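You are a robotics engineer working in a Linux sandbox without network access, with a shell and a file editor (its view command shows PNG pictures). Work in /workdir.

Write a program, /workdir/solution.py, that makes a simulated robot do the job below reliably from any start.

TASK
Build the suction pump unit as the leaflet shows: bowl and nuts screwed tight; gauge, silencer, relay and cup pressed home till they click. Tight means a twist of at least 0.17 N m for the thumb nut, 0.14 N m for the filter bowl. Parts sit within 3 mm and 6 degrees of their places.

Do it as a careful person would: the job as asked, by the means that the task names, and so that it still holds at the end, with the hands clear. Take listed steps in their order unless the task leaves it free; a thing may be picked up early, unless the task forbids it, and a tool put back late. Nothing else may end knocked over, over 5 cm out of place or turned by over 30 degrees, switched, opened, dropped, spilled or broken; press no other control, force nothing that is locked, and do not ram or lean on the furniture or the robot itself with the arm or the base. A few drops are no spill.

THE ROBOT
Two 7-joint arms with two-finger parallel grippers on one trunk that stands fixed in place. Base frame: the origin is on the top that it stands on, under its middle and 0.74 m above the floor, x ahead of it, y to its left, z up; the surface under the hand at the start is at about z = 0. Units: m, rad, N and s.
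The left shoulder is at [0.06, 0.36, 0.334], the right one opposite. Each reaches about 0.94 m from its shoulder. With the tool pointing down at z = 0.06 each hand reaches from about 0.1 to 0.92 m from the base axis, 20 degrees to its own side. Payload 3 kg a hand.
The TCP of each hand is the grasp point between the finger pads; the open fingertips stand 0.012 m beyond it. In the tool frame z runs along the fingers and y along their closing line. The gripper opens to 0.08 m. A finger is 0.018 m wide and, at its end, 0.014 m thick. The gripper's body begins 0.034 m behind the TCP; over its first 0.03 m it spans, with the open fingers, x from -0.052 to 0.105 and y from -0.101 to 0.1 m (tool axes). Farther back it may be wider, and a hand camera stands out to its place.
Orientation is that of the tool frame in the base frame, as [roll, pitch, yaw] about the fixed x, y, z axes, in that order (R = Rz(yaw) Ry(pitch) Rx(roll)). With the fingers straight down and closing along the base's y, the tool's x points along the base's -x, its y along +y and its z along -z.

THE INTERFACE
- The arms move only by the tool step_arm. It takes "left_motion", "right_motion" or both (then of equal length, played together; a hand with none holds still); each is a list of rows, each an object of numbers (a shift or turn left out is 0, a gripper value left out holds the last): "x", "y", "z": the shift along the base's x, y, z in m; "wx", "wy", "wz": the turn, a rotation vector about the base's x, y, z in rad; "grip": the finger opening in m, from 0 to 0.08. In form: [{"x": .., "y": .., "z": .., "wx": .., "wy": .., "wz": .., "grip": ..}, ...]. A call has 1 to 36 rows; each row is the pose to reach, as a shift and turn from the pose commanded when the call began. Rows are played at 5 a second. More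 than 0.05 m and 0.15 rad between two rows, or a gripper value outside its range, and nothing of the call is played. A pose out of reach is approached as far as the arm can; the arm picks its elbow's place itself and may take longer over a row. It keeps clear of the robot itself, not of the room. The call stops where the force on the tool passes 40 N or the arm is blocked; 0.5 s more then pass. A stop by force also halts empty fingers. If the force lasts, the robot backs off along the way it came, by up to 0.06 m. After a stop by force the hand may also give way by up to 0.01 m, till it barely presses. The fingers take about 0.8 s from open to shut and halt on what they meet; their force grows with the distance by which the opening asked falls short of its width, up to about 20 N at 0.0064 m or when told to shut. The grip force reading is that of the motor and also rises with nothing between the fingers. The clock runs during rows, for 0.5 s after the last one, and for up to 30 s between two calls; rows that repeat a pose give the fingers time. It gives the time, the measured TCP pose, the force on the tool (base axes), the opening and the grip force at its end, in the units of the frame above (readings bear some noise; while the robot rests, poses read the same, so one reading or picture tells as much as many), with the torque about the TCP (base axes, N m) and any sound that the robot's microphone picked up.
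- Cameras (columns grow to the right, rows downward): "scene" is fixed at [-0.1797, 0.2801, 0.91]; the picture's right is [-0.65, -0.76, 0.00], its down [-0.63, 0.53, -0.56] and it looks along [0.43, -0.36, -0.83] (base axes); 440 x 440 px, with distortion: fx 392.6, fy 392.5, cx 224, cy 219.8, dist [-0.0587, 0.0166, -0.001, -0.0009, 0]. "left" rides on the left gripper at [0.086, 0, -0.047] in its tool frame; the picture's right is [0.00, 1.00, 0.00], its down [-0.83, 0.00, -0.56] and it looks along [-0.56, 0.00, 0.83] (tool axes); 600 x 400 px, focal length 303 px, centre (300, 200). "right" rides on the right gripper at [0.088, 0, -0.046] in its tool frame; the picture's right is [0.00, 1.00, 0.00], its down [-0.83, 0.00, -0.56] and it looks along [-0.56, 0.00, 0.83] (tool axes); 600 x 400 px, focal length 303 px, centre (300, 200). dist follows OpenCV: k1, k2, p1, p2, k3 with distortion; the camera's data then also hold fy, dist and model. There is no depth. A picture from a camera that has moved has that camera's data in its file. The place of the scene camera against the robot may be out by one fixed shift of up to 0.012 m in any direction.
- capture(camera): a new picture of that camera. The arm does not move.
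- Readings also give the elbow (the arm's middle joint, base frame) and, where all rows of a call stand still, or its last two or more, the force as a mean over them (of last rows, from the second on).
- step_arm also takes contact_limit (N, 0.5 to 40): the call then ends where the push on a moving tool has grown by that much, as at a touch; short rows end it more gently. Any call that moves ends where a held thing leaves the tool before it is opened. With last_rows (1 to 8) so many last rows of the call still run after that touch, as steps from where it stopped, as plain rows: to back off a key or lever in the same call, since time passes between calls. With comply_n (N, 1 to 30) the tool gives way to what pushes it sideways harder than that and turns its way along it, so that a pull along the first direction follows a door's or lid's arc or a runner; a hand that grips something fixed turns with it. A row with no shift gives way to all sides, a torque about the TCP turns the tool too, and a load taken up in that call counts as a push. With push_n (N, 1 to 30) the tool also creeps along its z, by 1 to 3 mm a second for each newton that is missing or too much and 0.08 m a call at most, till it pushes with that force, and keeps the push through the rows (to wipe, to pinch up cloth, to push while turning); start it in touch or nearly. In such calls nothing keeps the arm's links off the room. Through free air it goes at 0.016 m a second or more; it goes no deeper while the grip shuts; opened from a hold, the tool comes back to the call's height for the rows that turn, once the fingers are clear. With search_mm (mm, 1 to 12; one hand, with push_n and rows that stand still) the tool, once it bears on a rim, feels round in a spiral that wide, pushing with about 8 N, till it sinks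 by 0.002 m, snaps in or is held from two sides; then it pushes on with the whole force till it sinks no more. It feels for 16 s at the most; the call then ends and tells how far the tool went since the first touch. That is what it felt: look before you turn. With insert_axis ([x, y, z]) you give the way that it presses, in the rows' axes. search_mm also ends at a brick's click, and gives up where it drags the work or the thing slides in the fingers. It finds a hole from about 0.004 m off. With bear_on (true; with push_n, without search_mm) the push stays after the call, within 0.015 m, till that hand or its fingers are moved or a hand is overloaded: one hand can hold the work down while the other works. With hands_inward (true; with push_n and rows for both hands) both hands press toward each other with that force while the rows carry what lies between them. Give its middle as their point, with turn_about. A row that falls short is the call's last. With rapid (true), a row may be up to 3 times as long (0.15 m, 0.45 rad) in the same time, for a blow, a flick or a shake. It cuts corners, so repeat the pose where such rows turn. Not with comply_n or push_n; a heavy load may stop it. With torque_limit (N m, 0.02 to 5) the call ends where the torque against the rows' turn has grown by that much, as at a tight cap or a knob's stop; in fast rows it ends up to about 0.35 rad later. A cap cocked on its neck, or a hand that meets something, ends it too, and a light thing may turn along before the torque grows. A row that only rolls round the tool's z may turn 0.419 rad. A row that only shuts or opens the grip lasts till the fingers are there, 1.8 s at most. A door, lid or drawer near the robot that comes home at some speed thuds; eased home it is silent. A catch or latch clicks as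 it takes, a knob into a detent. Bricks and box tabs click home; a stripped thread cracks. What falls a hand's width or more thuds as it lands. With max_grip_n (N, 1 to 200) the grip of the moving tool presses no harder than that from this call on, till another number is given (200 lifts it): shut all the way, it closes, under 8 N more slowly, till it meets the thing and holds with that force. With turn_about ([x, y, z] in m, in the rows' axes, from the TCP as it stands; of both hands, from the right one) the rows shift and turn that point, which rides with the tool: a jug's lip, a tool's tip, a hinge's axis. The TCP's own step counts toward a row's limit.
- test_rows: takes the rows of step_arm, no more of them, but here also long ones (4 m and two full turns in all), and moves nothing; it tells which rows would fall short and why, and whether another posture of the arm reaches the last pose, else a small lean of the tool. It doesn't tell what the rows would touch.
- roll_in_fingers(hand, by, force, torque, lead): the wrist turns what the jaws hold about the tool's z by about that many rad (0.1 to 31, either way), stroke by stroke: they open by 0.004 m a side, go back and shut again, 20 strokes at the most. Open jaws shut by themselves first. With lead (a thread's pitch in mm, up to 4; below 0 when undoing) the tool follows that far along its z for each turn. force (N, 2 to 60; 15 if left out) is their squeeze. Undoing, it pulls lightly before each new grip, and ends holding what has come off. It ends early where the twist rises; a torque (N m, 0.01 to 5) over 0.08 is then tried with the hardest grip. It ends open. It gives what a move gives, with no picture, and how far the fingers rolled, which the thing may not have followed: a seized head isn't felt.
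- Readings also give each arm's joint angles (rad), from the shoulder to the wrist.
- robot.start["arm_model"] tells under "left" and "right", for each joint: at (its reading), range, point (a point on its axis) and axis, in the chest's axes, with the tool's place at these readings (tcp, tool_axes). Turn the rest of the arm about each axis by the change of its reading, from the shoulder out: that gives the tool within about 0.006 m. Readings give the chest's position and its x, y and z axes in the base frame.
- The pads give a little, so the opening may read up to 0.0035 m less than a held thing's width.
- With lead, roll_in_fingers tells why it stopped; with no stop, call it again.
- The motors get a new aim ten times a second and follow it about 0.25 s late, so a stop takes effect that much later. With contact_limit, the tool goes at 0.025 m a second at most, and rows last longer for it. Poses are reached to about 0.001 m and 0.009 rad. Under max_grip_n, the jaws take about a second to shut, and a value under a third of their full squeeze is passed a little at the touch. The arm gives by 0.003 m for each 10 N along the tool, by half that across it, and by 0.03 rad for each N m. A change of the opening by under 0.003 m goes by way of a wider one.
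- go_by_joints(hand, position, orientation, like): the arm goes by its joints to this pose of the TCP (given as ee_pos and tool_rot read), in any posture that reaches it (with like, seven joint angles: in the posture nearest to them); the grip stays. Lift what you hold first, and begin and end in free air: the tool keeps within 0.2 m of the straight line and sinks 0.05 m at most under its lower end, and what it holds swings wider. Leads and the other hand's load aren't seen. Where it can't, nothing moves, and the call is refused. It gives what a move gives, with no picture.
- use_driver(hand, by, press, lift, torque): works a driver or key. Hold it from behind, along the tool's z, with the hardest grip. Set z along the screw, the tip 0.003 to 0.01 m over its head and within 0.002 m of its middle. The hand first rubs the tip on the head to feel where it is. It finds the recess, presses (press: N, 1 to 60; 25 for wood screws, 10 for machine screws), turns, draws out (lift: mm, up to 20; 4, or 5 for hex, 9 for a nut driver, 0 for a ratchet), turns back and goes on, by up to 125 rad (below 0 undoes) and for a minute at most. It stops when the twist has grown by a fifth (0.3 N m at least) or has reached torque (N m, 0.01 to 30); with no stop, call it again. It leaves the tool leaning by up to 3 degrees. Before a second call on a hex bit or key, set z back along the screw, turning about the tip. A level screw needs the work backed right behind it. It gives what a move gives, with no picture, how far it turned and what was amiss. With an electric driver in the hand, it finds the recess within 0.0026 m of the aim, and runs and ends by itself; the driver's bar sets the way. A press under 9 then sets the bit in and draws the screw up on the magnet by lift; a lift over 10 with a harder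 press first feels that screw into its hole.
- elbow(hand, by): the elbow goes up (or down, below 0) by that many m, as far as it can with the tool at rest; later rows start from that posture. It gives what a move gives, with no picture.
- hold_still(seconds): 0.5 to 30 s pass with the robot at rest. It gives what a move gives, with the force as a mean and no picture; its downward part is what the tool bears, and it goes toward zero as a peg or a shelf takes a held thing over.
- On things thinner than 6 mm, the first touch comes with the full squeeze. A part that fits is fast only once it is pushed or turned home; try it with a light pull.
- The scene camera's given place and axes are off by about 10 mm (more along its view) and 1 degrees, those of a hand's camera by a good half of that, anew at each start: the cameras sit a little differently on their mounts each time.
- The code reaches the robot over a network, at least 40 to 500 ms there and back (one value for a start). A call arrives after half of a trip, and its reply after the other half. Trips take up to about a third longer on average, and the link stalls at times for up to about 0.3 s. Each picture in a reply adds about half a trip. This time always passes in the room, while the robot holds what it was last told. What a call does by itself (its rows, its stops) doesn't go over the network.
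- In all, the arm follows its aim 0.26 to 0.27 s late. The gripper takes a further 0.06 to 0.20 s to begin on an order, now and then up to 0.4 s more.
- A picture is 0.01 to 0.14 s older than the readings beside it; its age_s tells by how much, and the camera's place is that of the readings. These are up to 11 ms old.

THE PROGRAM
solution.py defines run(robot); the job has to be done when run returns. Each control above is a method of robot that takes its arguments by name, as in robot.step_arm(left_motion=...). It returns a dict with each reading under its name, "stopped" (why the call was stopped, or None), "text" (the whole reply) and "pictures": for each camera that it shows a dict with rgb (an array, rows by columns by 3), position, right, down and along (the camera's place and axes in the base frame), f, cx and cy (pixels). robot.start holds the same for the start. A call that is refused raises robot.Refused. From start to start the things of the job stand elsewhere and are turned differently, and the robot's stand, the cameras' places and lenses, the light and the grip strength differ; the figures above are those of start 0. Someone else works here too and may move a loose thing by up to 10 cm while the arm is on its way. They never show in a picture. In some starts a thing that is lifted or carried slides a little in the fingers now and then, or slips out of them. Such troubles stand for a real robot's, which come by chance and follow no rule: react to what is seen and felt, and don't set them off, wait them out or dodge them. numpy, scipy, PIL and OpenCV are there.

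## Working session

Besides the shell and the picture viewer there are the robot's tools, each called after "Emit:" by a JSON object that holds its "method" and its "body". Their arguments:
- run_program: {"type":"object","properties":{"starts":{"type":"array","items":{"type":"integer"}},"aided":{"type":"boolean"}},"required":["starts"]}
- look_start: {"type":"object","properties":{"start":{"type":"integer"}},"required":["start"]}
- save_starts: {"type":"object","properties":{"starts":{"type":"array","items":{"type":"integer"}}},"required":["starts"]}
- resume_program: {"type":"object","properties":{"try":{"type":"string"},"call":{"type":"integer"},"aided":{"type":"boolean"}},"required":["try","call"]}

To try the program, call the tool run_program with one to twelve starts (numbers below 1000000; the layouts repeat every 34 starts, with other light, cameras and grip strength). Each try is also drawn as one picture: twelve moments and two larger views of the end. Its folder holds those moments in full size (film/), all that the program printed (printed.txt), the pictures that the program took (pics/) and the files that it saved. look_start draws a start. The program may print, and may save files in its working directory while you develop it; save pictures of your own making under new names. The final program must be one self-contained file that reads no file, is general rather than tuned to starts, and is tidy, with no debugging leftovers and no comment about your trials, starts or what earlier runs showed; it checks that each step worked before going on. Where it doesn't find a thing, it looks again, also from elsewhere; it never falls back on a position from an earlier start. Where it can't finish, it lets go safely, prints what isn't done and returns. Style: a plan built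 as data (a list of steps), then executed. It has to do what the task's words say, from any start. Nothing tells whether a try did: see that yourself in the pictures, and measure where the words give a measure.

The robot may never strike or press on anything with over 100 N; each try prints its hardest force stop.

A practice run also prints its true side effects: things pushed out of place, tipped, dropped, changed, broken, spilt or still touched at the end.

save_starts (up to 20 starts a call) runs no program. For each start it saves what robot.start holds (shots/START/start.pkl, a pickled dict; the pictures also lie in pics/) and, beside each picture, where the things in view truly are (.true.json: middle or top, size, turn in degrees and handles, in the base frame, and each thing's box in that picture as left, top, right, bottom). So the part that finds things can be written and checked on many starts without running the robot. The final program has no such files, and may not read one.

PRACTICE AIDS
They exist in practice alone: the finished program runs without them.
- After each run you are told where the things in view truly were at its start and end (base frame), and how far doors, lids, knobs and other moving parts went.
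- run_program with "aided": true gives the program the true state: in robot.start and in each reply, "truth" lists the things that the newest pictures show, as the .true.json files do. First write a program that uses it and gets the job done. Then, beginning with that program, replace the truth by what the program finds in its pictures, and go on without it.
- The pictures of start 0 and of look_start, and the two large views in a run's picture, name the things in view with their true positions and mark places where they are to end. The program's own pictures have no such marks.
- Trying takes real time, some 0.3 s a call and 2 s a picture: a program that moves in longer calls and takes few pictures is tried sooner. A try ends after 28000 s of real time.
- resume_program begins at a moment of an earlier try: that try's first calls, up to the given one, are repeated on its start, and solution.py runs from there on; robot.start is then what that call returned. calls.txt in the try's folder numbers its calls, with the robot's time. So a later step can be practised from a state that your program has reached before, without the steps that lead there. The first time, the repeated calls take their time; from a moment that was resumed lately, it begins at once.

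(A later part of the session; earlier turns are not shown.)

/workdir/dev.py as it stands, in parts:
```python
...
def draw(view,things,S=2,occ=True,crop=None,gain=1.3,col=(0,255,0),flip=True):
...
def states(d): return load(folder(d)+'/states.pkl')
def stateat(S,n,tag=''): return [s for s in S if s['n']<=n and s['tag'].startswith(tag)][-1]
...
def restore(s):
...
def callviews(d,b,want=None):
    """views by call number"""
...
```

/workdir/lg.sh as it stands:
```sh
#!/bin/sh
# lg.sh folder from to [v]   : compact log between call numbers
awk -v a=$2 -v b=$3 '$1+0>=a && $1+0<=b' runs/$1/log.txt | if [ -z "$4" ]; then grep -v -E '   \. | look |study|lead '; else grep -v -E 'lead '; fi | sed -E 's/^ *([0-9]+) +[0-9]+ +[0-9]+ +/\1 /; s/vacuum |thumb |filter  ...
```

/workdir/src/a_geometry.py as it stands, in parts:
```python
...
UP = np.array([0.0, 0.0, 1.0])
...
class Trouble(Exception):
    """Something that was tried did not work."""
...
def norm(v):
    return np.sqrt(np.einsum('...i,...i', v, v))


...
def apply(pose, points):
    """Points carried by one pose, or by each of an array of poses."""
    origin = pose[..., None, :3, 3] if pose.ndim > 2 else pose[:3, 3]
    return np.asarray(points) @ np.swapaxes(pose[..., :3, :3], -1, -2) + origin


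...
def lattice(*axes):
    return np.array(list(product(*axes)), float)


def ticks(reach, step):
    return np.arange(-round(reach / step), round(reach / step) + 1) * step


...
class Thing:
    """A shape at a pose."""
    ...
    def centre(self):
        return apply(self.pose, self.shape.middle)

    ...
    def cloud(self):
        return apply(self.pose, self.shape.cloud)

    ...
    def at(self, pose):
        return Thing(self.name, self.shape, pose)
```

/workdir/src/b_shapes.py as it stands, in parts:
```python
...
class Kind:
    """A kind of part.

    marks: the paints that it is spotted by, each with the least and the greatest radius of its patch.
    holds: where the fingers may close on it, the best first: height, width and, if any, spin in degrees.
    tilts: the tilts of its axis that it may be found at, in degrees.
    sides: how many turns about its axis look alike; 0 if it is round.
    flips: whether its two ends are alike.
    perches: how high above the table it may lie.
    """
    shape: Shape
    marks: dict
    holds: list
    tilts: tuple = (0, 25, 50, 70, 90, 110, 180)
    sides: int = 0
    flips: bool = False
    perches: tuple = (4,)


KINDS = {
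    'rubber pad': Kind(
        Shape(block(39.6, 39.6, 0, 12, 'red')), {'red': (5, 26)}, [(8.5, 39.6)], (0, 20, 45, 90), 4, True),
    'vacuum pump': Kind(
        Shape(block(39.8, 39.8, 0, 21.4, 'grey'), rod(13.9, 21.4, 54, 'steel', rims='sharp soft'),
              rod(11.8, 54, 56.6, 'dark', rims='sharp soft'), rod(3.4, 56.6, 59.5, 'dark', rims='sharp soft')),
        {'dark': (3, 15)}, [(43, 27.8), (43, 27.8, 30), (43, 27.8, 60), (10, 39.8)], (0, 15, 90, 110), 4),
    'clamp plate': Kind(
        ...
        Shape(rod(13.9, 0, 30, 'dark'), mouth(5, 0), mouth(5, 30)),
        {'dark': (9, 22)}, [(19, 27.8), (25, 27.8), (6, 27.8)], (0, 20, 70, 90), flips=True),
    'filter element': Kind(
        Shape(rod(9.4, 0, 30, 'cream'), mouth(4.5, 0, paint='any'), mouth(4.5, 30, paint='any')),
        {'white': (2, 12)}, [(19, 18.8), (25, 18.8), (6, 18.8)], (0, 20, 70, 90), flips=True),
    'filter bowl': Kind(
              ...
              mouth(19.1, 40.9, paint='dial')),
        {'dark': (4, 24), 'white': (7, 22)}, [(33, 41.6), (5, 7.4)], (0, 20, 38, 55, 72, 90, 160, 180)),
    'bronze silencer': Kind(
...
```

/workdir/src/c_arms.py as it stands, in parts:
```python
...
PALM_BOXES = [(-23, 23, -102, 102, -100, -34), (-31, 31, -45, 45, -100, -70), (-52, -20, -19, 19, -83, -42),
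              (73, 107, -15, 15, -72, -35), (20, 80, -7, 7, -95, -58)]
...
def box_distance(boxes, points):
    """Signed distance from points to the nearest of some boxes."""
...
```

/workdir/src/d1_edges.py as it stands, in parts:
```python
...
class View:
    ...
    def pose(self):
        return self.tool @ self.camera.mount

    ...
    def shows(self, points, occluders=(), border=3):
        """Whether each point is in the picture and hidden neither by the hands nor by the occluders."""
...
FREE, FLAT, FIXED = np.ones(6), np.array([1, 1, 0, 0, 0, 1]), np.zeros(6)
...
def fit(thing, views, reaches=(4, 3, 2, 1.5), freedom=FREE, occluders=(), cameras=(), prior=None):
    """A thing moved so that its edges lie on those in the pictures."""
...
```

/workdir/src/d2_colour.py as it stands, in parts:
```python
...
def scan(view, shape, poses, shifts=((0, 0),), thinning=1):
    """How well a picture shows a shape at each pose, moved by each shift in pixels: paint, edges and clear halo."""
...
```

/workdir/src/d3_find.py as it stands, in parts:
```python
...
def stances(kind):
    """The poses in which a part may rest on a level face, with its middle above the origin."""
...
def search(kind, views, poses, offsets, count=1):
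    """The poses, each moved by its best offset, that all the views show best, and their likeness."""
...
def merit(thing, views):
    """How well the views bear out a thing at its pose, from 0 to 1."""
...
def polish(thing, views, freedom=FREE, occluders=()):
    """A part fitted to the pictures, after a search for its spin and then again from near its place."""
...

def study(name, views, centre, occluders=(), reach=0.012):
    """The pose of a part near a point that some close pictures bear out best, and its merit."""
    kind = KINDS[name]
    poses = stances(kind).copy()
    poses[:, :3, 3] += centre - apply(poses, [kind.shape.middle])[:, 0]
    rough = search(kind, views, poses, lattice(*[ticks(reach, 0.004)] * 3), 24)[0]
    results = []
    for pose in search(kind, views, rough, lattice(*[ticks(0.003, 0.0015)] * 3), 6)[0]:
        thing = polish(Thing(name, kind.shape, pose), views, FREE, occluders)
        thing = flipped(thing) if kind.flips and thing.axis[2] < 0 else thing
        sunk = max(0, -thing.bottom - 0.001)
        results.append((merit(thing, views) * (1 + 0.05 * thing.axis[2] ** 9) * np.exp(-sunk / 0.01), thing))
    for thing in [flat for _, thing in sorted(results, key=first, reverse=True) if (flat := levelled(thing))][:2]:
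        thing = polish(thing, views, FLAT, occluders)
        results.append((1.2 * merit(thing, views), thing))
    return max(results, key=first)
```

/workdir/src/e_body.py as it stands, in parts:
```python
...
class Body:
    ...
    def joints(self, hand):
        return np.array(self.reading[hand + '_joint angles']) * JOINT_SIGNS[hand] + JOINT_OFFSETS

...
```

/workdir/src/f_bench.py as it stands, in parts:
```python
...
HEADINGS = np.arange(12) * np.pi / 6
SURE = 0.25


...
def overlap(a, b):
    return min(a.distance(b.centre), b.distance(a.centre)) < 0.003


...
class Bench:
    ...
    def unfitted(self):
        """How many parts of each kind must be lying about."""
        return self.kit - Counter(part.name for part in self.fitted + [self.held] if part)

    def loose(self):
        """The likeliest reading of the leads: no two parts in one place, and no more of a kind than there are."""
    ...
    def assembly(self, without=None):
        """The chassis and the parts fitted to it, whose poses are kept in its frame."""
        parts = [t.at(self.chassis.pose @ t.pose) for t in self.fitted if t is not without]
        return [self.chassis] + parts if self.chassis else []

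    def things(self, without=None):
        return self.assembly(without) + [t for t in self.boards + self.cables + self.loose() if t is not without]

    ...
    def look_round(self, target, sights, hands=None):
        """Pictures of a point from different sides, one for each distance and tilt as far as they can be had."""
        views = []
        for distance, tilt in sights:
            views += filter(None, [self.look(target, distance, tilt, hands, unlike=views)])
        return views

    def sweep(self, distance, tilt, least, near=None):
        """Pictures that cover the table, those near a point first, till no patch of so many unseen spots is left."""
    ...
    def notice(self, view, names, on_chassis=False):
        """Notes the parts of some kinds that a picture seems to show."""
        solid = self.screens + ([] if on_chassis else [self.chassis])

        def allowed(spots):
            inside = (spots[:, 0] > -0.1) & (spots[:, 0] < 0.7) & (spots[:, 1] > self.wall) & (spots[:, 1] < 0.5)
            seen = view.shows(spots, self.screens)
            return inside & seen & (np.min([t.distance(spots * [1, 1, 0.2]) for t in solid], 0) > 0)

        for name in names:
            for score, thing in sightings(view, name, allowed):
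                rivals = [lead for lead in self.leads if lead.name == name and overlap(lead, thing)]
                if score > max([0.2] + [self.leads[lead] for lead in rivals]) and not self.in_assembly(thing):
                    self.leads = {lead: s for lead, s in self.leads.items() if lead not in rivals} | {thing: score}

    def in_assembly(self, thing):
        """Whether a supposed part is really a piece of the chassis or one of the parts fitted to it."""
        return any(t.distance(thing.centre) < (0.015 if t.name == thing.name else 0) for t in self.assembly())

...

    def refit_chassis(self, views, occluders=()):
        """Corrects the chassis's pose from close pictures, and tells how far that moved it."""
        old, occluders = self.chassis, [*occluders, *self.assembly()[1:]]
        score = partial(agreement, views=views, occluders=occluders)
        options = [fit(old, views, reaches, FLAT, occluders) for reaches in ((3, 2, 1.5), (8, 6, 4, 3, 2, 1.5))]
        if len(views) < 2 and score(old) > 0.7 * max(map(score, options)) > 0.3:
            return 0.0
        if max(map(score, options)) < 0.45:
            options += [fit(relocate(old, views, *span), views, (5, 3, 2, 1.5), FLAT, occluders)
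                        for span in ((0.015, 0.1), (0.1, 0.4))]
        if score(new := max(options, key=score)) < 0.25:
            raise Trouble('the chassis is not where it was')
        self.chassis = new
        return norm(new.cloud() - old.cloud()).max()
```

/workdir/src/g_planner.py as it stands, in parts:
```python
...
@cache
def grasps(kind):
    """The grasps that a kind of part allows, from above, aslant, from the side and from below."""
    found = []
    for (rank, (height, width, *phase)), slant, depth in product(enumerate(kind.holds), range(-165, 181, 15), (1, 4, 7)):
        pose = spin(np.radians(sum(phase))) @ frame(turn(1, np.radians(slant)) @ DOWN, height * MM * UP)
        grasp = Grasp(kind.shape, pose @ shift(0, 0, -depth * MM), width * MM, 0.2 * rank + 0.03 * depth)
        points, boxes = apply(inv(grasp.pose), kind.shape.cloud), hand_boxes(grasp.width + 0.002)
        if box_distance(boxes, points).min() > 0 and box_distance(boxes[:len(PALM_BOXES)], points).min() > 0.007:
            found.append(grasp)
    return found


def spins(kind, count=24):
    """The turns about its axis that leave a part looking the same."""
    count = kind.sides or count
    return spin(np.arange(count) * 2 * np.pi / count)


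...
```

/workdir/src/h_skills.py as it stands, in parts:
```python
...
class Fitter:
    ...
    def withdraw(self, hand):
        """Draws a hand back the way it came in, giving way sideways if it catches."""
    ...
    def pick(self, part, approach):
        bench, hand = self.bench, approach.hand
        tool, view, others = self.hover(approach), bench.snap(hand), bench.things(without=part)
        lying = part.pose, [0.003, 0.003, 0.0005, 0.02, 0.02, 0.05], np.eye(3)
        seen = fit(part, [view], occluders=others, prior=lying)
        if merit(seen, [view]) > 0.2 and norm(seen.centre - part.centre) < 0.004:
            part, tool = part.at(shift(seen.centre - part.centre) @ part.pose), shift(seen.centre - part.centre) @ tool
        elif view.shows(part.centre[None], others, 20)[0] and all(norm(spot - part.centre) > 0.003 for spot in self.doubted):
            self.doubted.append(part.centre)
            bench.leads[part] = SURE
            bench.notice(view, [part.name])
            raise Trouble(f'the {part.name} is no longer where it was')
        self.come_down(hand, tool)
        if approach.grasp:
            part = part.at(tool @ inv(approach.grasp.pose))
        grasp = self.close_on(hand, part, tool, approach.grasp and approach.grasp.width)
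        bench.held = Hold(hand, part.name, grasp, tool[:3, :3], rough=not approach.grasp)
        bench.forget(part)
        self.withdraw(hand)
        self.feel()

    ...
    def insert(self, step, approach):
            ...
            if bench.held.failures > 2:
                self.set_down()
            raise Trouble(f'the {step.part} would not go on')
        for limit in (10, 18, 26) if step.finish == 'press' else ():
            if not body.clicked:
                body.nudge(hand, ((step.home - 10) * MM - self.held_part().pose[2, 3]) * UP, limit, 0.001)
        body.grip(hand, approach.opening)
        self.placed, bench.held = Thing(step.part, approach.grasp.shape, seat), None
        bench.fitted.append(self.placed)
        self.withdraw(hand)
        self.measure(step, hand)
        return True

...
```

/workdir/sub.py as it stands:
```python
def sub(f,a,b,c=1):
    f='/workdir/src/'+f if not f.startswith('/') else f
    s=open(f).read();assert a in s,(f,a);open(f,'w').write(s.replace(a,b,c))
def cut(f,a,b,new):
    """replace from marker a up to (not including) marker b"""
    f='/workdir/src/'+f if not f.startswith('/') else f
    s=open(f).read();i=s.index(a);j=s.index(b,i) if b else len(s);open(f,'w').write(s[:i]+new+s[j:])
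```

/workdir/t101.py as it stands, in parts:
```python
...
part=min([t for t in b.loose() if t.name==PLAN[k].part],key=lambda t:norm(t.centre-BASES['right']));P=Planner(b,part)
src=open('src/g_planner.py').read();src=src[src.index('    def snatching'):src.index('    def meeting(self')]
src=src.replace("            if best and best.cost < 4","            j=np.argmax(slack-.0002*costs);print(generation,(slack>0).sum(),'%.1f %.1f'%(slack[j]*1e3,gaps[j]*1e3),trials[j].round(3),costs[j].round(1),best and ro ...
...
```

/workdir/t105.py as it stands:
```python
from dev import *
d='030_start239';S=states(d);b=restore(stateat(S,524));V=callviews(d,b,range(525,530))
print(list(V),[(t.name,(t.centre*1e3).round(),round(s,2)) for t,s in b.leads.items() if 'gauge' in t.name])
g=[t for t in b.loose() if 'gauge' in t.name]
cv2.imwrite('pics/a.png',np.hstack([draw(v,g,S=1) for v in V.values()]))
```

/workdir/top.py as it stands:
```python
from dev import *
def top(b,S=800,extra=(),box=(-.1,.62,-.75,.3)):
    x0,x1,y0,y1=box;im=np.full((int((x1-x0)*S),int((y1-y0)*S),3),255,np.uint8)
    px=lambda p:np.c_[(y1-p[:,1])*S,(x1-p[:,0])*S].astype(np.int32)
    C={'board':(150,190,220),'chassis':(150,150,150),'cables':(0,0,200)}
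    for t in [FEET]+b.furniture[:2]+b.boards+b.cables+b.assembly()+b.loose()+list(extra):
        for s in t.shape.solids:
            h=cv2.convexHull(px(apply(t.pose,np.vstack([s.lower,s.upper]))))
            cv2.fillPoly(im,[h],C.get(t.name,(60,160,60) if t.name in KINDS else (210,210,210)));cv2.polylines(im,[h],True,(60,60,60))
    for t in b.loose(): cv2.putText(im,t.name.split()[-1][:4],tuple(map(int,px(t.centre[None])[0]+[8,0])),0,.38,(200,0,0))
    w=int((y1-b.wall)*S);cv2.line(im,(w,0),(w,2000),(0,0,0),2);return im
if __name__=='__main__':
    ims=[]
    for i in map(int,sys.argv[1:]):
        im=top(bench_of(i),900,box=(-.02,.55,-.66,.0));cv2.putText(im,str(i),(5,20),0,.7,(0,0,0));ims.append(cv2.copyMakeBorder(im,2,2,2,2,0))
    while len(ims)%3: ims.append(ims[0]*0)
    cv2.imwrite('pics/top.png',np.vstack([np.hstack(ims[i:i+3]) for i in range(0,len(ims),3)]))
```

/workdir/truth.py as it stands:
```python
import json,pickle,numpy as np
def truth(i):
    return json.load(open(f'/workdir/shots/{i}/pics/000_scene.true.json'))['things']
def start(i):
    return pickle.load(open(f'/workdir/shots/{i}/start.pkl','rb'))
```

View /workdir/pics/a.png

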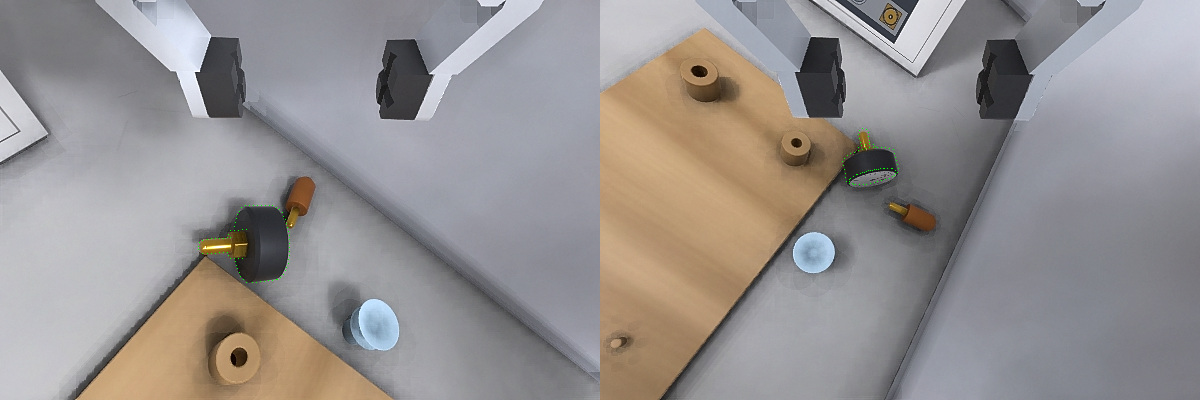

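```bash
cd /workdir && cat >> t105.py <<'E'
vs=list(V.values());g=g[0];kind=KINDS[g.name]
occ=b.screens+[t for t in b.things() if t.name in KINDS and not overlap(t,g)]+[b.chassis]
s,t=study(g.name,vs,g.centre,occ);print(s,t.centre,t.axis,g.axis,g.centre)
p=polish(g,vs,FREE,occ);print(merit(p,vs),[merit(p,[v]) for v in vs],p.centre,p.axis,merit(g,vs),[[x[0,0] for x in scan(v,p.shape,p.pose[None])] for v in vs])
poses=stances(kind).copy();poses[:,:3,3]+=g.centre-apply(poses,[kind.shape.middle])[:,0]
r,sc=search(kind,vs,poses,lattice(*[ticks(.012,.004)]*3),24);print(np.c_[sc,r[:,:3,2]][:8])
cv2.imwrite('pics/a.png',np.hstack([draw(v,[x],S=3,crop=(g.centre,150)) for v in vs for x in (t,p)]))
E
python3 t105.py | tail -n +2; cat src/d1_edges.py
```

```text
0.5525645597652054 [ 0.439 -0.481  0.021] [-0.699 -0.714 -0.034] [-0.698 -0.715 -0.045] [ 0.439 -0.479  0.025]
0.5676616115669443 [0.5023050751356631, 0.6415218981407852] [ 0.439 -0.481  0.021] [-0.699 -0.714 -0.034] 0.26010250665152307 [[np.float64(0.8539215686274509), np.float64(0.6643790849673202), np.float64(0.806045751633987)], [np.float64(0.8616830065359478), np.float64(0.6774509803921569), np.float64(0.9145424836601307)]]
[[ 0.249 -0.707 -0.707  0.   ]
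 [ 0.159 -0.672 -0.672  0.309]
 [ 0.15  -0.866 -0.5    0.   ]
 [ 0.148 -0.824 -0.476  0.309]
 [ 0.145 -0.5   -0.866  0.   ]
 [ 0.13   0.171 -0.296 -0.94 ]
 [ 0.117 -0.089 -0.33  -0.94 ]
 [ 0.117 -0.709 -0.41   0.574]]
# ---------------------------------------------------------------- pictures

MOUNT = frame(np.array([[0, 1, 0], [-0.8266, 0, -0.563], [-0.563, 0, 0.8266]]).T, (0.087, 0, -0.0465))


def sample(image, uv):
    """Bilinear samples of an image at points of any array shape."""
    flat = (uv.reshape(-1, 2) - 0.5).astype(np.float32)
    padded = np.vstack([flat, np.zeros((-len(flat) % 512 or 512, 2), np.float32)]).reshape(-1, 512, 2)
    values = cv2.remap(image, padded, None, cv2.INTER_LINEAR, borderMode=cv2.BORDER_REPLICATE)
    return values.reshape((-1,) + image.shape[2:])[:len(flat)].reshape(uv.shape[:-1] + image.shape[2:])


@dataclass(eq=False)
class Camera:
    """What has been learnt about a hand camera: its pose in the tool frame and its colour cast.

    Its anchor is a match of the hand's own pads, which ties that pose down at close range.
    """
    hand: str
    mount: np.ndarray
    greys: list = field(default_factory=list)
    anchor: object = None


def given_pose(picture):
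    axes = np.array([picture['right'], picture['down'], picture['along']], float).T
    return frame(Rotation.from_matrix(axes).as_matrix(), picture['position'])


class View:
    """One picture of a hand camera, with the tool's pose and opening at that time, and the other hand if it is near."""

    def __init__(self, picture, camera, tool, opening, other=()):
        self.picture, self.camera, self.tool, self.opening = picture, camera, tool, opening
        self.rgb = np.asarray(picture['rgb'], np.uint8)
        self.focal, self.centre = picture['f'], np.array([picture['cx'], picture['cy']])
        self.size = np.array(self.rgb.shape[1::-1])
        self.fine = cv2.GaussianBlur(self.rgb.astype(np.uint16) * 256, (0, 0), 0.6)
        self.hands = [Thing('fingers', hand_shape(round(opening, 4), True), tool), *other]
        camera.greys.append(grey_of(self.rgb))

    @property
    def pose(self):
        return self.tool @ self.camera.mount

    @property
    def eye(self):
        return self.pose[:3, 3]

    def project(self, points):
        local = (points - self.eye) @ self.pose[:3, :3]
        return local[..., :2] / np.maximum(local[..., 2:], 1e-4) * self.focal + self.centre

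    def rays(self, uv):
        flat = (np.asarray(uv, float) - self.centre) / self.focal
        return unit(np.concatenate([flat, np.ones(flat.shape[:-1] + (1,))], -1)) @ self.pose[:3, :3].T

    def on_level(self, uv, z):
        rays = self.rays(uv)
        return self.eye + rays * ((z - self.eye[2]) / np.minimum(rays[..., 2:], -1e-3))

    def shows(self, points, occluders=(), border=3):
        """Whether each point is in the picture and hidden neither by the hands nor by the occluders."""
        uv = self.project(points)
        seen = ((uv > border) & (uv < self.size - border)).all(-1)
        for thing in (*self.hands, *occluders):
            index = np.flatnonzero(seen)
            if len(index):
                seen[index] = ~thing.hides(self.eye, points[index])
        return seen


@cache
def hand_shape(opening, fingers_only=False):
    boxes = hand_boxes(opening, fingers_only) / MM + [-1.5, 1.5]
    return Shape(*[slab(*box.ravel()) for box in boxes], spacing=1)


# ---------------------------------------------------------------- fitting shapes to edges

FREE, FLAT, FIXED = np.ones(6), np.array([1, 1, 0, 0, 0, 1]), np.zeros(6)


def outline(view, thing, occluders=(), pitch=3.0):
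    """Points on the edges of a thing that the view shows, and the edges' directions, in the thing's frame."""
    shape = thing.shape
    index = shape.edges_from(apply(inv(thing.pose), view.eye))
    tail, head = shape.tail[index], shape.head[index]
    length = np.minimum(norm(view.project(apply(thing.pose, head)) - view.project(apply(thing.pose, tail))), 500)
    which, t = spread(length, int(length.sum() / pitch) + 1)
    points = tail[which] + t * (head - tail)[which]
    seen = view.shows(apply(thing.pose, points), (thing, *occluders))
    return points[seen], unit(head - tail)[which][seen], index[which][seen]


def across(view, points, directions):
    """Pixel places of edge points, and the edges' normals there."""
    uv = view.project(points)
    tangent = unit(view.project(points + MM * directions) - uv)
    return uv, tangent[..., ::-1] * [-1, 1]


def contrast(a, b):
    """How clearly two colours differ, from 0 to 1."""
    step = norm(a - b) / (6 + np.minimum(norm(a), norm(b)) * 0.025)
    return step ** 2 / (1 + step ** 2)


def find_edges(view, uv, normal, reach):
    """For each point the offset along its normal to the likeliest edge, and that edge's weight."""
    count = int(2 * reach) + 3
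    offsets = np.arange(-count, count + 1) * 0.5
    line = sample(view.fine, uv[:, None] + offsets[:, None] * normal[:, None]) / np.float32(256)
    rise, offsets = norm(line[:, 2:] - line[:, :-2]), offsets[2:-2]
    before, peak, after = rise[:, :-2], rise[:, 1:-1], rise[:, 2:]
    weight = contrast(line[:, 4:], line[:, :-4]) * ((peak >= before) & (peak > after))
    best = (weight * (1 + 0.15 * np.log1p(peak)) * np.exp(-(offsets / reach) ** 2)).argmax(1)
    pick = np.arange(len(uv)), best
    nudge = (before[pick] - after[pick]) / np.minimum(before[pick] - 2 * peak[pick] + after[pick], -1e-6) / 4
    return offsets[best] + np.clip(nudge, -0.25, 0.25), weight[pick]


class Match:
    """Points on a thing's edges, each paired with the edge line that a picture shows near it."""

    def __init__(self, view, thing, reach, occluders=(), pitch=3.0):
        self.view, self.reach = view, reach
        self.points, directions, self.edges = outline(view, thing, occluders, pitch)
        uv, self.normal = across(view, apply(thing.pose, self.points), directions @ thing.pose[:3, :3].T)
        self.miss, self.weight = find_edges(view, uv, self.normal, reach)
        self.line = (uv * self.normal).sum(1) + self.miss

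    def equations(self, pose):
        """The points at a pose, their pixel shifts per metre of motion, their misses and robust weights."""
        view, points = self.view, apply(pose, self.points)
        local = (points - view.eye) @ view.pose[:3, :3]
        lean = (self.normal * local[:, :2]).sum(1) / local[:, 2]
        slope = (np.c_[self.normal, -lean] * view.focal / local[:, 2:]) @ view.pose[:3, :3].T
        miss = self.line - (view.project(points) * self.normal).sum(1)
        return points, slope, miss, self.weight / (1 + (miss / (0.4 * self.reach)) ** 2)


def nudged(pose, twist, pivot):
    """A pose shifted by twist[:3] and turned by twist[3:] about a pivot."""
    return frame(rotmat(twist[3:]), pivot + twist[:3]) @ shift(-pivot) @ pose


def solve(thing, matches, freedom=FREE, cameras=(), prior=None):
    """One Gauss-Newton step for a thing's pose, and for the mounts of the cameras named.

    A prior is a pose that the thing is believed to have, the spread of its six coordinates, and their axes.
    """
    size = 6 + 6 * len(cameras)
    stiffness, pull = np.diag([4e4] * 3 + [20.0] * 3 + [1e3] * (size - 6)), np.zeros(size)
    terms = [(match, thing.pose, freedom, 1) for match in matches]
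    for match, pose, free, trust in terms + [(c.anchor, c.anchor.view.tool, FIXED, 40) for c in cameras]:
        points, slope, miss, weight = match.equations(pose)
        rows, view, weight = np.zeros((len(miss), size)), match.view, trust * weight
        rows[:, :6] = np.c_[slope, np.cross(points - thing.centre, slope)] * free
        if view.camera in cameras:
            at, axes = 6 + 6 * cameras.index(view.camera), view.pose[:3, :3]
            rows[:, at:at + 6] = -np.c_[slope @ axes, np.cross(points - view.eye, slope) @ axes]
        stiffness += rows.T @ (rows * weight[:, None])
        pull += rows.T @ (weight * miss)
    if prior is not None:
        belief, axes = thing.at(prior[0]), np.kron(np.eye(2), prior[2])
        firmness = axes @ np.diag(9 * freedom / np.square(prior[1])) @ axes.T
        stiffness[:6, :6] += firmness
        pull[:6] += firmness @ np.r_[belief.centre - thing.centre, rotvec(belief.pose[:3, :3] @ thing.pose[:3, :3].T)]
    step = np.linalg.solve(stiffness, pull).reshape(-1, 6)
    for camera, twist in zip(cameras, step[1:]):
        camera.mount = camera.mount @ frame(rotmat(twist[3:]), twist[:3])
    return thing.at(nudged(thing.pose, step[0], thing.centre))


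def fit(thing, views, reaches=(4, 3, 2, 1.5), freedom=FREE, occluders=(), cameras=(), prior=None):
    """A thing moved so that its edges lie on those in the pictures."""
    for reach in reaches:
        matches = [Match(view, thing, reach, occluders) for view in views]
        for _ in range(2):
            thing = solve(thing, matches, freedom, cameras, prior)
    return thing
```

```bash
cd /workdir && W=200 ./lg.sh 030_start239 529 553 v | grep -E "study|^5[0-9]+ \. " | head -30; cat > t106.py <<'E'
from dev import *
d='030_start239';S=states(d);b=restore(stateat(S,529));V=callviews(d,b,range(530,545))
g=[t for t in b.loose() if 'gauge' in t.name or 'silen' in t.name];print(list(V),[t.centre for t in g])
cv2.imwrite('pics/a.png',np.hstack([draw(v,g,S=1) for v in V.values()]))
E
python3 t106.py
```

```text
529 study pump = (0.1592, <pump [389 -488 27] t110 y-0 err[173.9 -335.7 -24.3] T0>)
529 study gauge = (0.2008, <gauge [436 -479 21] t92 y-35 err[-2.7 2.1 -0.5]>)
529 study silencer = (0.6615, <silencer [426 -541 8] t90 y5 err[0.0 0.1 -0.1]>)
529 study pump = (0.1565, <pump [416 -490 34] t2 y1 err[201.0 -338.4 -16.7]>)
529 study nut = (0.2155, <nut [446 -475 21] t142 y-24 err[78.5 -259.0 -52.4] T0>)
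529 study coil = (0.2424, <coil [431 -491 26] t69 y-78 err[64.5 -274.9 -26.1] T0>)
529 study gauge = (0.5526, <gauge [439 -481 21] t92 y9 err[-0.1 0.2 0.2]>)
529 study silencer = (0.6596, <silencer [426 -541 8] t90 y-167 err[0.1 0.1 -0.2]>)
529 study relay = (0.101, <relay [429 -541 27] t21 y103 err[142.6 -657.2 3.4] T0>)
529 study cup = (0.9041, <cup [350 -491 14] t0 y90 err[0.1 0.0 -0.0]>)
530 . r grip 32.0 > [380.4 -477.6 170.0] F [-1.  0.  1.] o31.7 g0   
533 . r rows3 [1.4 -49.5 1.6] lim8 > [427.8 -541.5 120.4] F [-0. -0. -0.] o31.7 g0   
536 . r rows5 [0.3 -1.2 -80.7] lim6 > [429.0 -542.5 39.8] F [ 1. -0. -1.] o31.7 g0   
537 . r rows9 [-0.7 -0.2 -25.1] lim4 > [429.5 -543.5 28.9] F [-0.  0.  2.] o31.7 g0 STOP row 6 (right hand): the force on the tool changed by as much as was asked
538 . r rows5 [-0.7 -0.0 90.9] lim10 > [429.6 -543.1 119.9] F [-0. -1. -1.] o31.7 g0   
539 . r rows3 [0.2 50.4 0.2] lim8 > [429.5 -492.3 118.2] F [ 0. -0.  0.] o31.7 g0   
543 study silencer = (0.6295, <silencer [415 -546 8] t89 y5 err[-0.5 0.6 0.2]>)
543 study gauge = (0.1265, <gauge [421 -485 31] t17 y83 err[-64.2 76.0 9.8] T91>)
543 study silencer = (0.6265, <silencer [416 -547 8] t90 y9 err[-0.5 0.5 0.1]>)
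543 study cup = (0.9307, <cup [350 -491 14] t0 y6 err[0.0 0.1 -0.0]>)
544 . r grip 44.0 > [413.9 -462.3 154.5] F [ 0. -1. -0.] o43.8 g0   
548 . r rows3 [0.2 -49.8 0.1] lim8 > [412.7 -546.5 119.8] F [1. 0. 0.] o43.8 g0   
551 . r rows4 [-0.6 -0.6 -79.3] lim6 > [412.2 -547.1 39.7] F [ 0. -0.  0.] o43.8 g0   
552 . r rows9 [-0.0 0.0 -24.2] lim4 > [411.8 -547.2 16.1] F [ 0.  1. -1.] o43.8 g0   
553 . r grip 0.0 > [411.8 -547.2 16.1] F [-0.  0.  0.] o15.1 g33   
[535, 541, 543] [array([ 0.426, -0.541,  0.008]), array([ 0.439, -0.481,  0.021])]
```

View /workdir/pics/a.png

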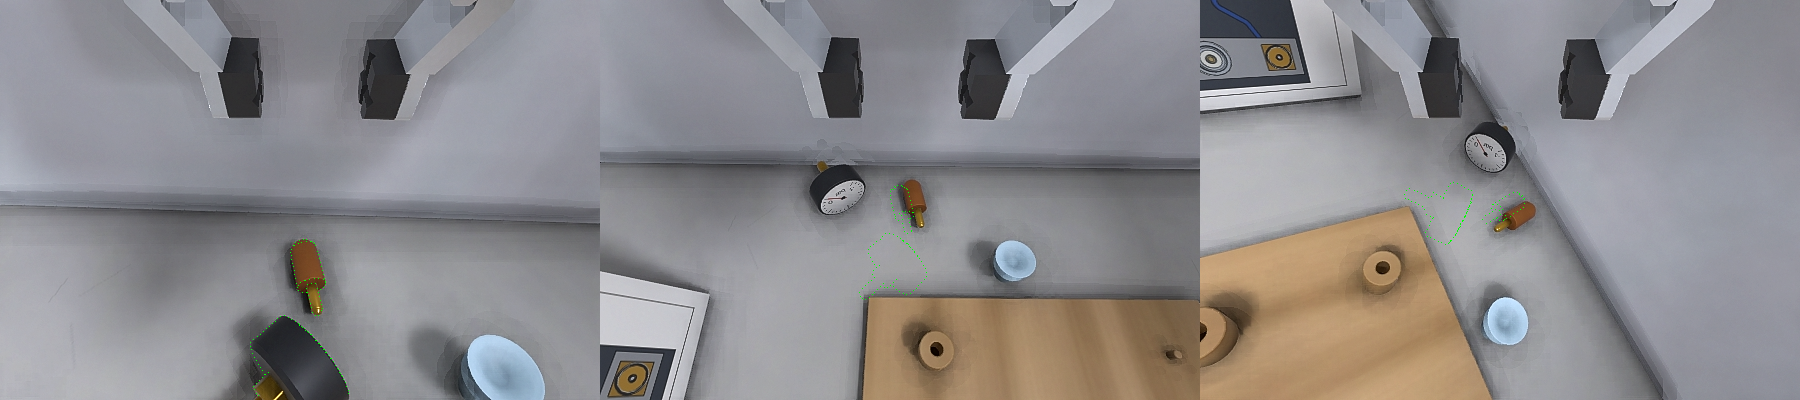

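```bash
cd /workdir && cp -r src src_old6 && python3 - <<'E'
from sub import *
sub('b_shapes.py','''    perches: how high above the table it may lie.
''','''    perches: how high above the table it may lie.
    sure: the merit from which close pictures count as showing it; dull parts are mimicked by more things.
''')
sub('b_shapes.py',"    perches: tuple = (4,)\n","    perches: tuple = (4,)\n    sure: float = 0.25\n")
sub('b_shapes.py',"(10, 39.8)], (0, 15, 90, 110), 4),","(10, 39.8)], (0, 15, 90, 110), 4, sure=0.29),")
sub('b_shapes.py',"(6, 27.8)], (0, 20, 70, 90), flips=True),","(6, 27.8)], (0, 20, 70, 90), flips=True, sure=0.33),")
sub('b_shapes.py',"(6, 18.8)], (0, 20, 70, 90), flips=True),","(6, 18.8)], (0, 20, 70, 90), flips=True, sure=0.3),")
sub('b_shapes.py',"(0, 20, 38, 55, 72, 90, 160, 180)),","(0, 20, 38, 55, 72, 90, 160, 180), sure=0.33),")
sub('f_bench.py',"SURE = 0.25\n","FAINT = 0.2\n")
sub('h_skills.py',"bench.leads[part] = SURE","bench.leads[part] = FAINT")
sub('h_skills.py',"if merit(seen, [view]) > 0.2 and","if merit(seen, [view]) > FAINT and")
sub('f_bench.py',"if score > max([0.2] + [self.leads[lead] for lead in rivals]) and not self.in_assembly(thing):","if score > max([FAINT] + [self.leads[lead] for lead in rivals]) and not self.is_fixture(thing):")
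cut('f_bench.py',"    def in_assembly(self, thing):","    def refit_chassis",'''    def is_fixture(self, thing):
        """Whether a supposed part is really a piece of the furniture or the chassis, or one of the parts fitted to it."""
        return (any(t.distance(thing.centre) < (0.015 if t.name == thing.name else 0) for t in self.assembly())
                or any(t.distance(thing.cloud()).min() < -0.01 for t in self.screens))

    def missing(self):
        return set(self.unfitted() - Counter(lead.name for lead in self.loose() if self.leads[lead] > 2 * FAINT))

    def examine(self, lead):
        """Looks closely at a lead from two sides, and corrects or drops it and the leads round it."""
        views, loose, studied, lost = self.look_round(lead.centre, [(0.16, 0.58)] * 2), self.loose(), [], set()
        self.last_seen.setdefault(lead.name, lead.centre)
        if len(views) < 2:
            del self.leads[lead]
            return []
        self.boards = [fit(board, views, (4, 3, 2), FLAT, self.things(board)) if board.distance(lead.centre) < 0.06 else board
                       for board in self.boards]
        for old in [t for t in self.leads if norm(t.centre - lead.centre) < 0.13]:
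            occluders = self.screens + [t for t in self.things() if t.name in KINDS and not overlap(t, old)] + [self.chassis]
            if old is lead or all(view.shows(old.centre[None], occluders, 35)[0] for view in views):
                del self.leads[old]
                score, thing = study(old, views, occluders)
                if score > KINDS[old.name].sure:
                    self.leads[thing] = score + 0.15
                    studied += [thing] * (old is lead)
                elif old in loose + [lead]:
                    lost.add(old.name)
                    self.last_seen.setdefault(old.name, old.centre)
        self.last_seen.update({thing.name: thing.centre for thing in studied})
        for view in views:
            self.notice(view, lost | self.missing())
        return studied

    def follow_leads(self, name, tried):
        """Examines the two best leads of a kind at places not tried yet, and tells the part if one is borne out."""
        for _ in range(2):
            leads = [t for t in self.leads if t.name == name and all(norm(t.centre - spot) > 0.02 for spot in tried)]
            if not leads:
                return None
            lead = max([t for t in self.loose() if t in leads] or leads, key=self.leads.get)
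            tried.append(lead.centre)
            for thing in self.examine(lead):
                if thing in self.loose():
                    return thing
                self.leads.pop(thing, None)
        return None

    def find(self, name):
        """A loose part of a kind, seen closely just now. If no lead is borne out, the table is searched again."""
        if thing := self.follow_leads(name, []):
            return thing
        for distance, tilt in ((0.28, 0.1), (0.24, 0.55)):
            tried = []
            for view in self.sweep(distance, tilt, 1, self.last_seen.get(name)):
                self.notice(view, self.missing() | {name}, on_chassis=True)
                if thing := self.follow_leads(name, tried):
                    return thing
        raise Trouble(f'no {name} was found')

''')
sub('d3_find.py','''def study(name, views, centre, occluders=(), reach=0.012):
    """The pose of a part near a point that some close pictures bear out best, and its merit."""
    kind = KINDS[name]
    poses = stances(kind).copy()
    poses[:, :3, 3] += centre - apply(poses, [kind.shape.middle])[:, 0]
    rough = search(kind, views, poses, lattice(*[ticks(reach, 0.004)] * 3), 24)[0]
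    results = []
    for pose in search(kind, views, rough, lattice(*[ticks(0.003, 0.0015)] * 3), 6)[0]:
        thing = polish(Thing(name, kind.shape, pose), views, FREE, occluders)
''','''def study(lead, views, occluders=()):
    """The pose near a lead that some close pictures bear out best for its part: its merit, and the part there."""
    kind = KINDS[lead.name]
    poses = stances(kind).copy()
    poses[:, :3, 3] += lead.centre - apply(poses, [kind.shape.middle])[:, 0]
    rough = search(kind, views, poses, lattice(*[ticks(0.012, 0.004)] * 3), 24)[0]
    results = []
    for pose in [lead.pose, *search(kind, views, rough, lattice(*[ticks(0.003, 0.0015)] * 3), 6)[0]]:
        thing = polish(lead.at(pose), views, FREE, occluders)
''')
sub('h_skills.py',"""        bench.fitted.append(self.placed)
        self.withdraw(hand)""","""        bench.fitted.append(self.placed)
        del bench.last_seen[step.part]
        self.withdraw(hand)""")
sub('g_planner.py',"""        if box_distance(boxes, points).min() > 0 and box_distance(boxes[:len(PALM_BOXES)], points).min() > 0.007:""",
"""        if box_distance(boxes, points - 0.0015 * UP).min() > 0 and box_distance(boxes[:len(PALM_BOXES)], points).min() > 0.007:""")
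E
cat > t107.py <<'E'
from dev import *
src=open('src/g_planner.py').read();i=src.index('@cache\ndef grasps');j=src.index('def spins')
import dev;new={k:[(round(np.degrees(g.slant)),round(g.pose[2,3]*1e3),round(g.width*1e3)) for g in grasps(v)] for k,v in KINDS.items()}
exec(src[i:j].replace(' - 0.0015 * UP',''),vars(dev))
for k,v in KINDS.items():
    old=[(round(np.degrees(g.slant)),round(g.pose[2,3]*1e3),round(g.width*1e3)) for g in dev.grasps(v)];print(k,len(old),len(new[k]),sorted(set(old)-set(new[k])),sorted(set(new[k])-set(old)))
E
python3 t107.py; grep -n "study\|SURE\|missing" src/x_log.py fake.py src/h_skills.py; cat src/a_geometry.py | sed -n 150,286p
```

```text
rubber pad 72 72 [] []
vacuum pump 172 172 [] []
clamp plate 66 66 [] []
thumb nut 144 144 [] []
valve coil 214 214 [] []
filter element 216 216 [] []
filter bowl 158 158 [] []
vacuum gauge 95 94 [(180, 4, 7)] []
bronze silencer 267 267 [] []
relay 208 208 [] []
suction cup 114 113 [(120, 0, 15), (150, 0, 15)] [(0, 10, 15), (30, 6, 15)]
src/x_log.py:153:for name in ('study', 'wall_foot'):
src/x_log.py:163:    log('  missing', self.missing(), 'spare', len(self.leads) - len(self.loose()))
    ring = np.c_[np.cos(t), np.sin(t)] * (1 if sides else 1 + (np.pi / n) ** 2 / 3)
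    lower = np.c_[ring * radius + at, np.full(n, z0)]
    upper = np.c_[ring * (flare or radius) + at, np.full(n, z1)]
    return Solid(lower * MM, upper * MM, paint, not sides, rims)


def slab(x0, x1, y0, y1, z0, z1, paint='grey'):
    ring = np.array([[x0, y0], [x1, y0], [x1, y1], [x0, y1]], float)
    return Solid(np.c_[ring, np.full(4, z0)] * MM, np.c_[ring, np.full(4, z1)] * MM, paint)


def block(width, depth, z0, z1, paint, at=(0, 0)):
    return slab(at[0] - width / 2, at[0] + width / 2, at[1] - depth / 2, at[1] + depth / 2, z0, z1, paint)


def mouth(radius, z, at=(0, 0), paint='hole'):
    """The opening of a hole, drawn as a thin disc on the face."""
    return rod(radius, z - 0.03, z + 0.03, paint, at)


class Shape:
    """A rigid body made of convex solids, with its edges, its faces and points on its surface."""

    def __init__(self, *solids, spacing=0.004):
        self.solids = solids
        self.planes, self.bounds = [], []
        edges, skin, normals, paints = [], [], [], []
        for k, s in enumerate(solids):
            n = len(s.lower)
            low, high = np.roll(s.lower, -1, 0), np.roll(s.upper, -1, 0)
            sides = unit(np.cross(low - s.lower, s.upper - s.lower))
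            ends = unit([np.cross(s.lower[2] - s.lower[0], s.lower[1] - s.lower[0]),
                         np.cross(s.upper[1] - s.upper[0], s.upper[2] - s.upper[0])])
            faces = np.vstack([sides, ends])
            anchors = np.vstack([s.lower, s.lower[0], s.upper[0]])
            self.planes.append(np.c_[faces, -(faces * anchors).sum(1)].astype(np.float32))
            corners = np.vstack([s.lower, s.upper])
            self.bounds.append((corners.mean(0), norm(corners - corners.mean(0)).max()))
            for i in range(n):
                edges.append((s.lower[i], s.upper[i], sides[i - 1], sides[i], s.smooth, k))
                edges += [(tail[i], head[i], end, sides[i], rim == 'soft', k) for tail, head, end, rim in zip(
                    (s.lower, s.upper), (low, high), ends, s.rims.split()) if rim != 'joined']
                for *quad, normal in ((s.lower[i], low[i], s.upper[i], high[i], sides[i]),
                                      (s.lower[i], low[i], s.lower.mean(0), s.lower.mean(0), ends[0]),
                                      (s.upper[i], high[i], s.upper.mean(0), s.upper.mean(0), ends[1])):
                    points = self._patch(*quad, spacing)
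                    skin.append(points)
                    normals += [normal] * len(points)
                    paints += [s.paint] * len(points)
        self.tail, self.head, self.face_a, self.face_b, self.smooth, self.owner = map(np.array, zip(*edges))
        skin = np.vstack(skin)
        outer = self.distance(skin) > -1e-5
        self.skin, self.normals, self.paints = skin[outer], np.array(normals)[outer], np.array(paints)[outer]
        self.corners = np.vstack([np.vstack([s.lower, s.upper]) for s in solids])
        rims = [a + np.linspace(0, 1, int(norm(b - a) / spacing) + 2)[1:-1, None] * (b - a)
                for a, b in zip(self.tail, self.head)]
        cloud = np.vstack([self.corners, self.skin] + rims)
        self.cloud = cloud[np.unique(np.rint(cloud * 4 / spacing), axis=0, return_index=True)[1]]
        self.middle = (self.corners.min(0) + self.corners.max(0)) / 2
        self.radius = norm(self.corners - self.middle).max()

    @staticmethod
    def _patch(a, b, c, d, spacing):
        rows = max(1, round(norm(c + d - a - b) / 2 / spacing))
        points = []
        for v in (np.arange(rows) + 0.5) / rows:
            left, right = a + v * (c - a), b + v * (d - b)
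            count = max(1, round(norm(right - left) / spacing))
            points.append(left + ((np.arange(count) + 0.5) / count)[:, None] * (right - left))
        return np.vstack(points)

    def centre_of(self, paint):
        """The middle of the faces of one paint, or of the whole surface if it has none."""
        return np.average(self.skin, 0, (self.paints == paint) + 1e-6)

    def edges_from(self, eye):
        """The edges that face an eye: sharp ones, and the outlines of round faces."""
        a, b = (((eye - self.tail) * face).sum(1) > 0 for face in (self.face_a, self.face_b))
        return np.flatnonzero(np.where(self.smooth, a != b, a | b))

    def distance(self, points):
        """Distance of points from the body: below zero inside, never more than the true one outside."""
        flat = points.reshape(-1, 3).T.astype(np.float32)
        nearest = [(planes[:, :3] @ flat + planes[:, 3:]).max(0) for planes in self.planes]
        return np.min(nearest, 0).reshape(points.shape[:-1])

    def hides(self, eyes, points, slack=0.0004):
        """Whether the body lies between each point and its eye."""
        rays = eyes - points
        length = norm(rays)
        rays, points = (rays / length[:, None]).astype(np.float32), points.astype(np.float32)
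        hidden = np.zeros(len(points), bool)
        for (centre, radius), planes in zip(self.bounds, self.planes):
            offset = centre - points
            miss = (offset * offset).sum(1) - np.maximum((offset * rays).sum(1), 0) ** 2
            near = np.flatnonzero((miss < radius ** 2) & ~hidden)
            if len(near):
                rate = planes[:, :3] @ rays[near].T
                cut = -(planes[:, :3] @ points[near].T + planes[:, 3:] + 2e-5) / np.where(rate == 0, 1e-9, rate)
                enter = np.where(rate < 0, cut, slack).max(0).clip(slack)
                hidden[near] = enter < np.minimum(np.where(rate >= 0, cut, 9).min(0), length[near])
        return hidden


@dataclass(eq=False)
class Thing:
    """A shape at a pose."""
    name: str
    shape: Shape
    pose: np.ndarray = field(default_factory=frame)

    @property
    def centre(self):
        return apply(self.pose, self.shape.middle)

    @property
    def axis(self):
        return self.pose[:3, 2]

    @property
    def bottom(self):
        return apply(self.pose, self.shape.corners)[:, 2].min()

    def cloud(self):
        return apply(self.pose, self.shape.cloud)

    def distance(self, points):
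        return self.shape.distance(apply(inv(self.pose), points))

    def hides(self, eyes, points):
        back = inv(self.pose)
        return self.shape.hides(apply(back, eyes), apply(back, points))

    def at(self, pose):
        return Thing(self.name, self.shape, pose)
```

```bash
cd /workdir && python3 - <<'E'
from sub import *
sub('g_planner.py',"""        if box_distance(boxes, points - 0.0015 * UP).min() > 0 and box_distance(boxes[:len(PALM_BOXES)], points).min() > 0.007:""",
"""        deeper = np.vstack([points, points - 0.0015 * UP])
        if box_distance(boxes, deeper).min() > 0 and box_distance(boxes[:len(PALM_BOXES)], points).min() > 0.007:""")
sub('h_skills.py',"        del bench.last_seen[step.part]\n","        bench.last_seen.pop(step.part, None)\n")
E
sed -n 148,168p src/x_log.py; python3 top.py 6 20 1 >/dev/null; W=330 ./lg.sh 030_start244 368 377 v | grep -v study | cut -c1-200; python3 - <<'E'
from dev import *
S=states('030_start244');s=[s for s in S if s['n']>=377][0];print(s['tag'],s['n'],s['wall']);b=restore(s);q=b.body.joints('right');print(q,b.body.pose('right'))
print([x.round(2) for x in S[-1]['shunned']['right']])
E
```

```text
for name in ('carry_out', 'make_room', 'pick', 'hand_over', 'set_down', 'insert', 'measure', 'press', 'screw'):
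    watch(Fitter, name, before=True, snapshot=name in ('measure',))
for name in ('close_on', 'withdraw', 'feel'):
    watch(Fitter, name, quiet=name != 'close_on')
watch(Fitter, 'regard', snapshot=True)
for name in ('study', 'wall_foot'):
    watch(None, name)
plain_survey, plain_regard, plain_measure = Bench.survey, Fitter.regard, Fitter.measure


def logged_survey(self):
    plain_survey(self)
    log('WALL %.3f' % self.wall, show(self.chassis), *map(show, self.furniture[:2] + self.boards))
    for t in self.loose():
        log('  lead %.2f' % self.leads[t], show(t))
    log('  missing', self.missing(), 'spare', len(self.leads) - len(self.loose()))
    state('surveyed')


def logged_regard(self, views):
    before = self.held_part()
368 look [ 0.096 -0.482  0.011] 0.16 0.58 None = view#368
368 = (<coil [97 -482 12] t90 y-46 err[-2.4 0.0 -1.2]>)
368 = <coil [97 -482 12] t90 y-46 err[-2.4 0.0 -1.2]>
368 best None = None
368 make_room <coil [97 -482 12] t90 y-46 err[-2.4 0.0 -1.2]> [268.7 -261.6 36.6]
368 snatching  = r:None t56 c11.9
368 pick <coil [97 -482 12] t90 y-46 err[-2.4 0.0 -1.2]> r:None t56 c11.9
372 . r grip 52.0 > [422.2 -359.9 590.7] F [0. 0. 1.] o51.6 g0   
376 . r rows3 [-35.2 -35.1 0.1] lim8 > [167.7 -469.6 131.8] F [-1. -0. -1.] o51.6 g0   
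377 TEST right hand would fall short: row 6, 7 (row 6: the arm would meet the robot's body; short by 0.014 m and 0.0 rad; no clear posture reaches the last pose from here; it does with the tool turned
377 !! pick  the arm cannot go down there
377 .. make_room  the arm cannot go down there
377 find coil
377 examine <coil [97 -482 12] t90 y-46 err[-2.4 0.0 -1.2]>
find valve coil 377 -0.5900000000000782
[-0.222 -0.089 -0.239 -2.896 -0.314  1.84   0.112] [[-0.518  0.22  -0.827  0.168]
 [ 0.265  0.96   0.09  -0.47 ]
 [ 0.813 -0.172 -0.556  0.132]
 [ 0.     0.     0.     1.   ]]
[array([-0.28,  0.35, -0.3 , -2.94, -0.44,  2.33,  0.17]), array([-0.65,  0.33, -0.01, -2.92, -0.62,  2.26,  0.3 ]), array([ 0.1 ,  0.42, -0.56, -2.94, -0.2 ,  2.37, -0.01]), array([ 0.95,  0.92, -0.88, -2.89,  0.78,  2.15, -0.72]), array([ 0.58,  0.62, -0.78, -2.93,  0.3 ,  2.34, -0.38])]
```

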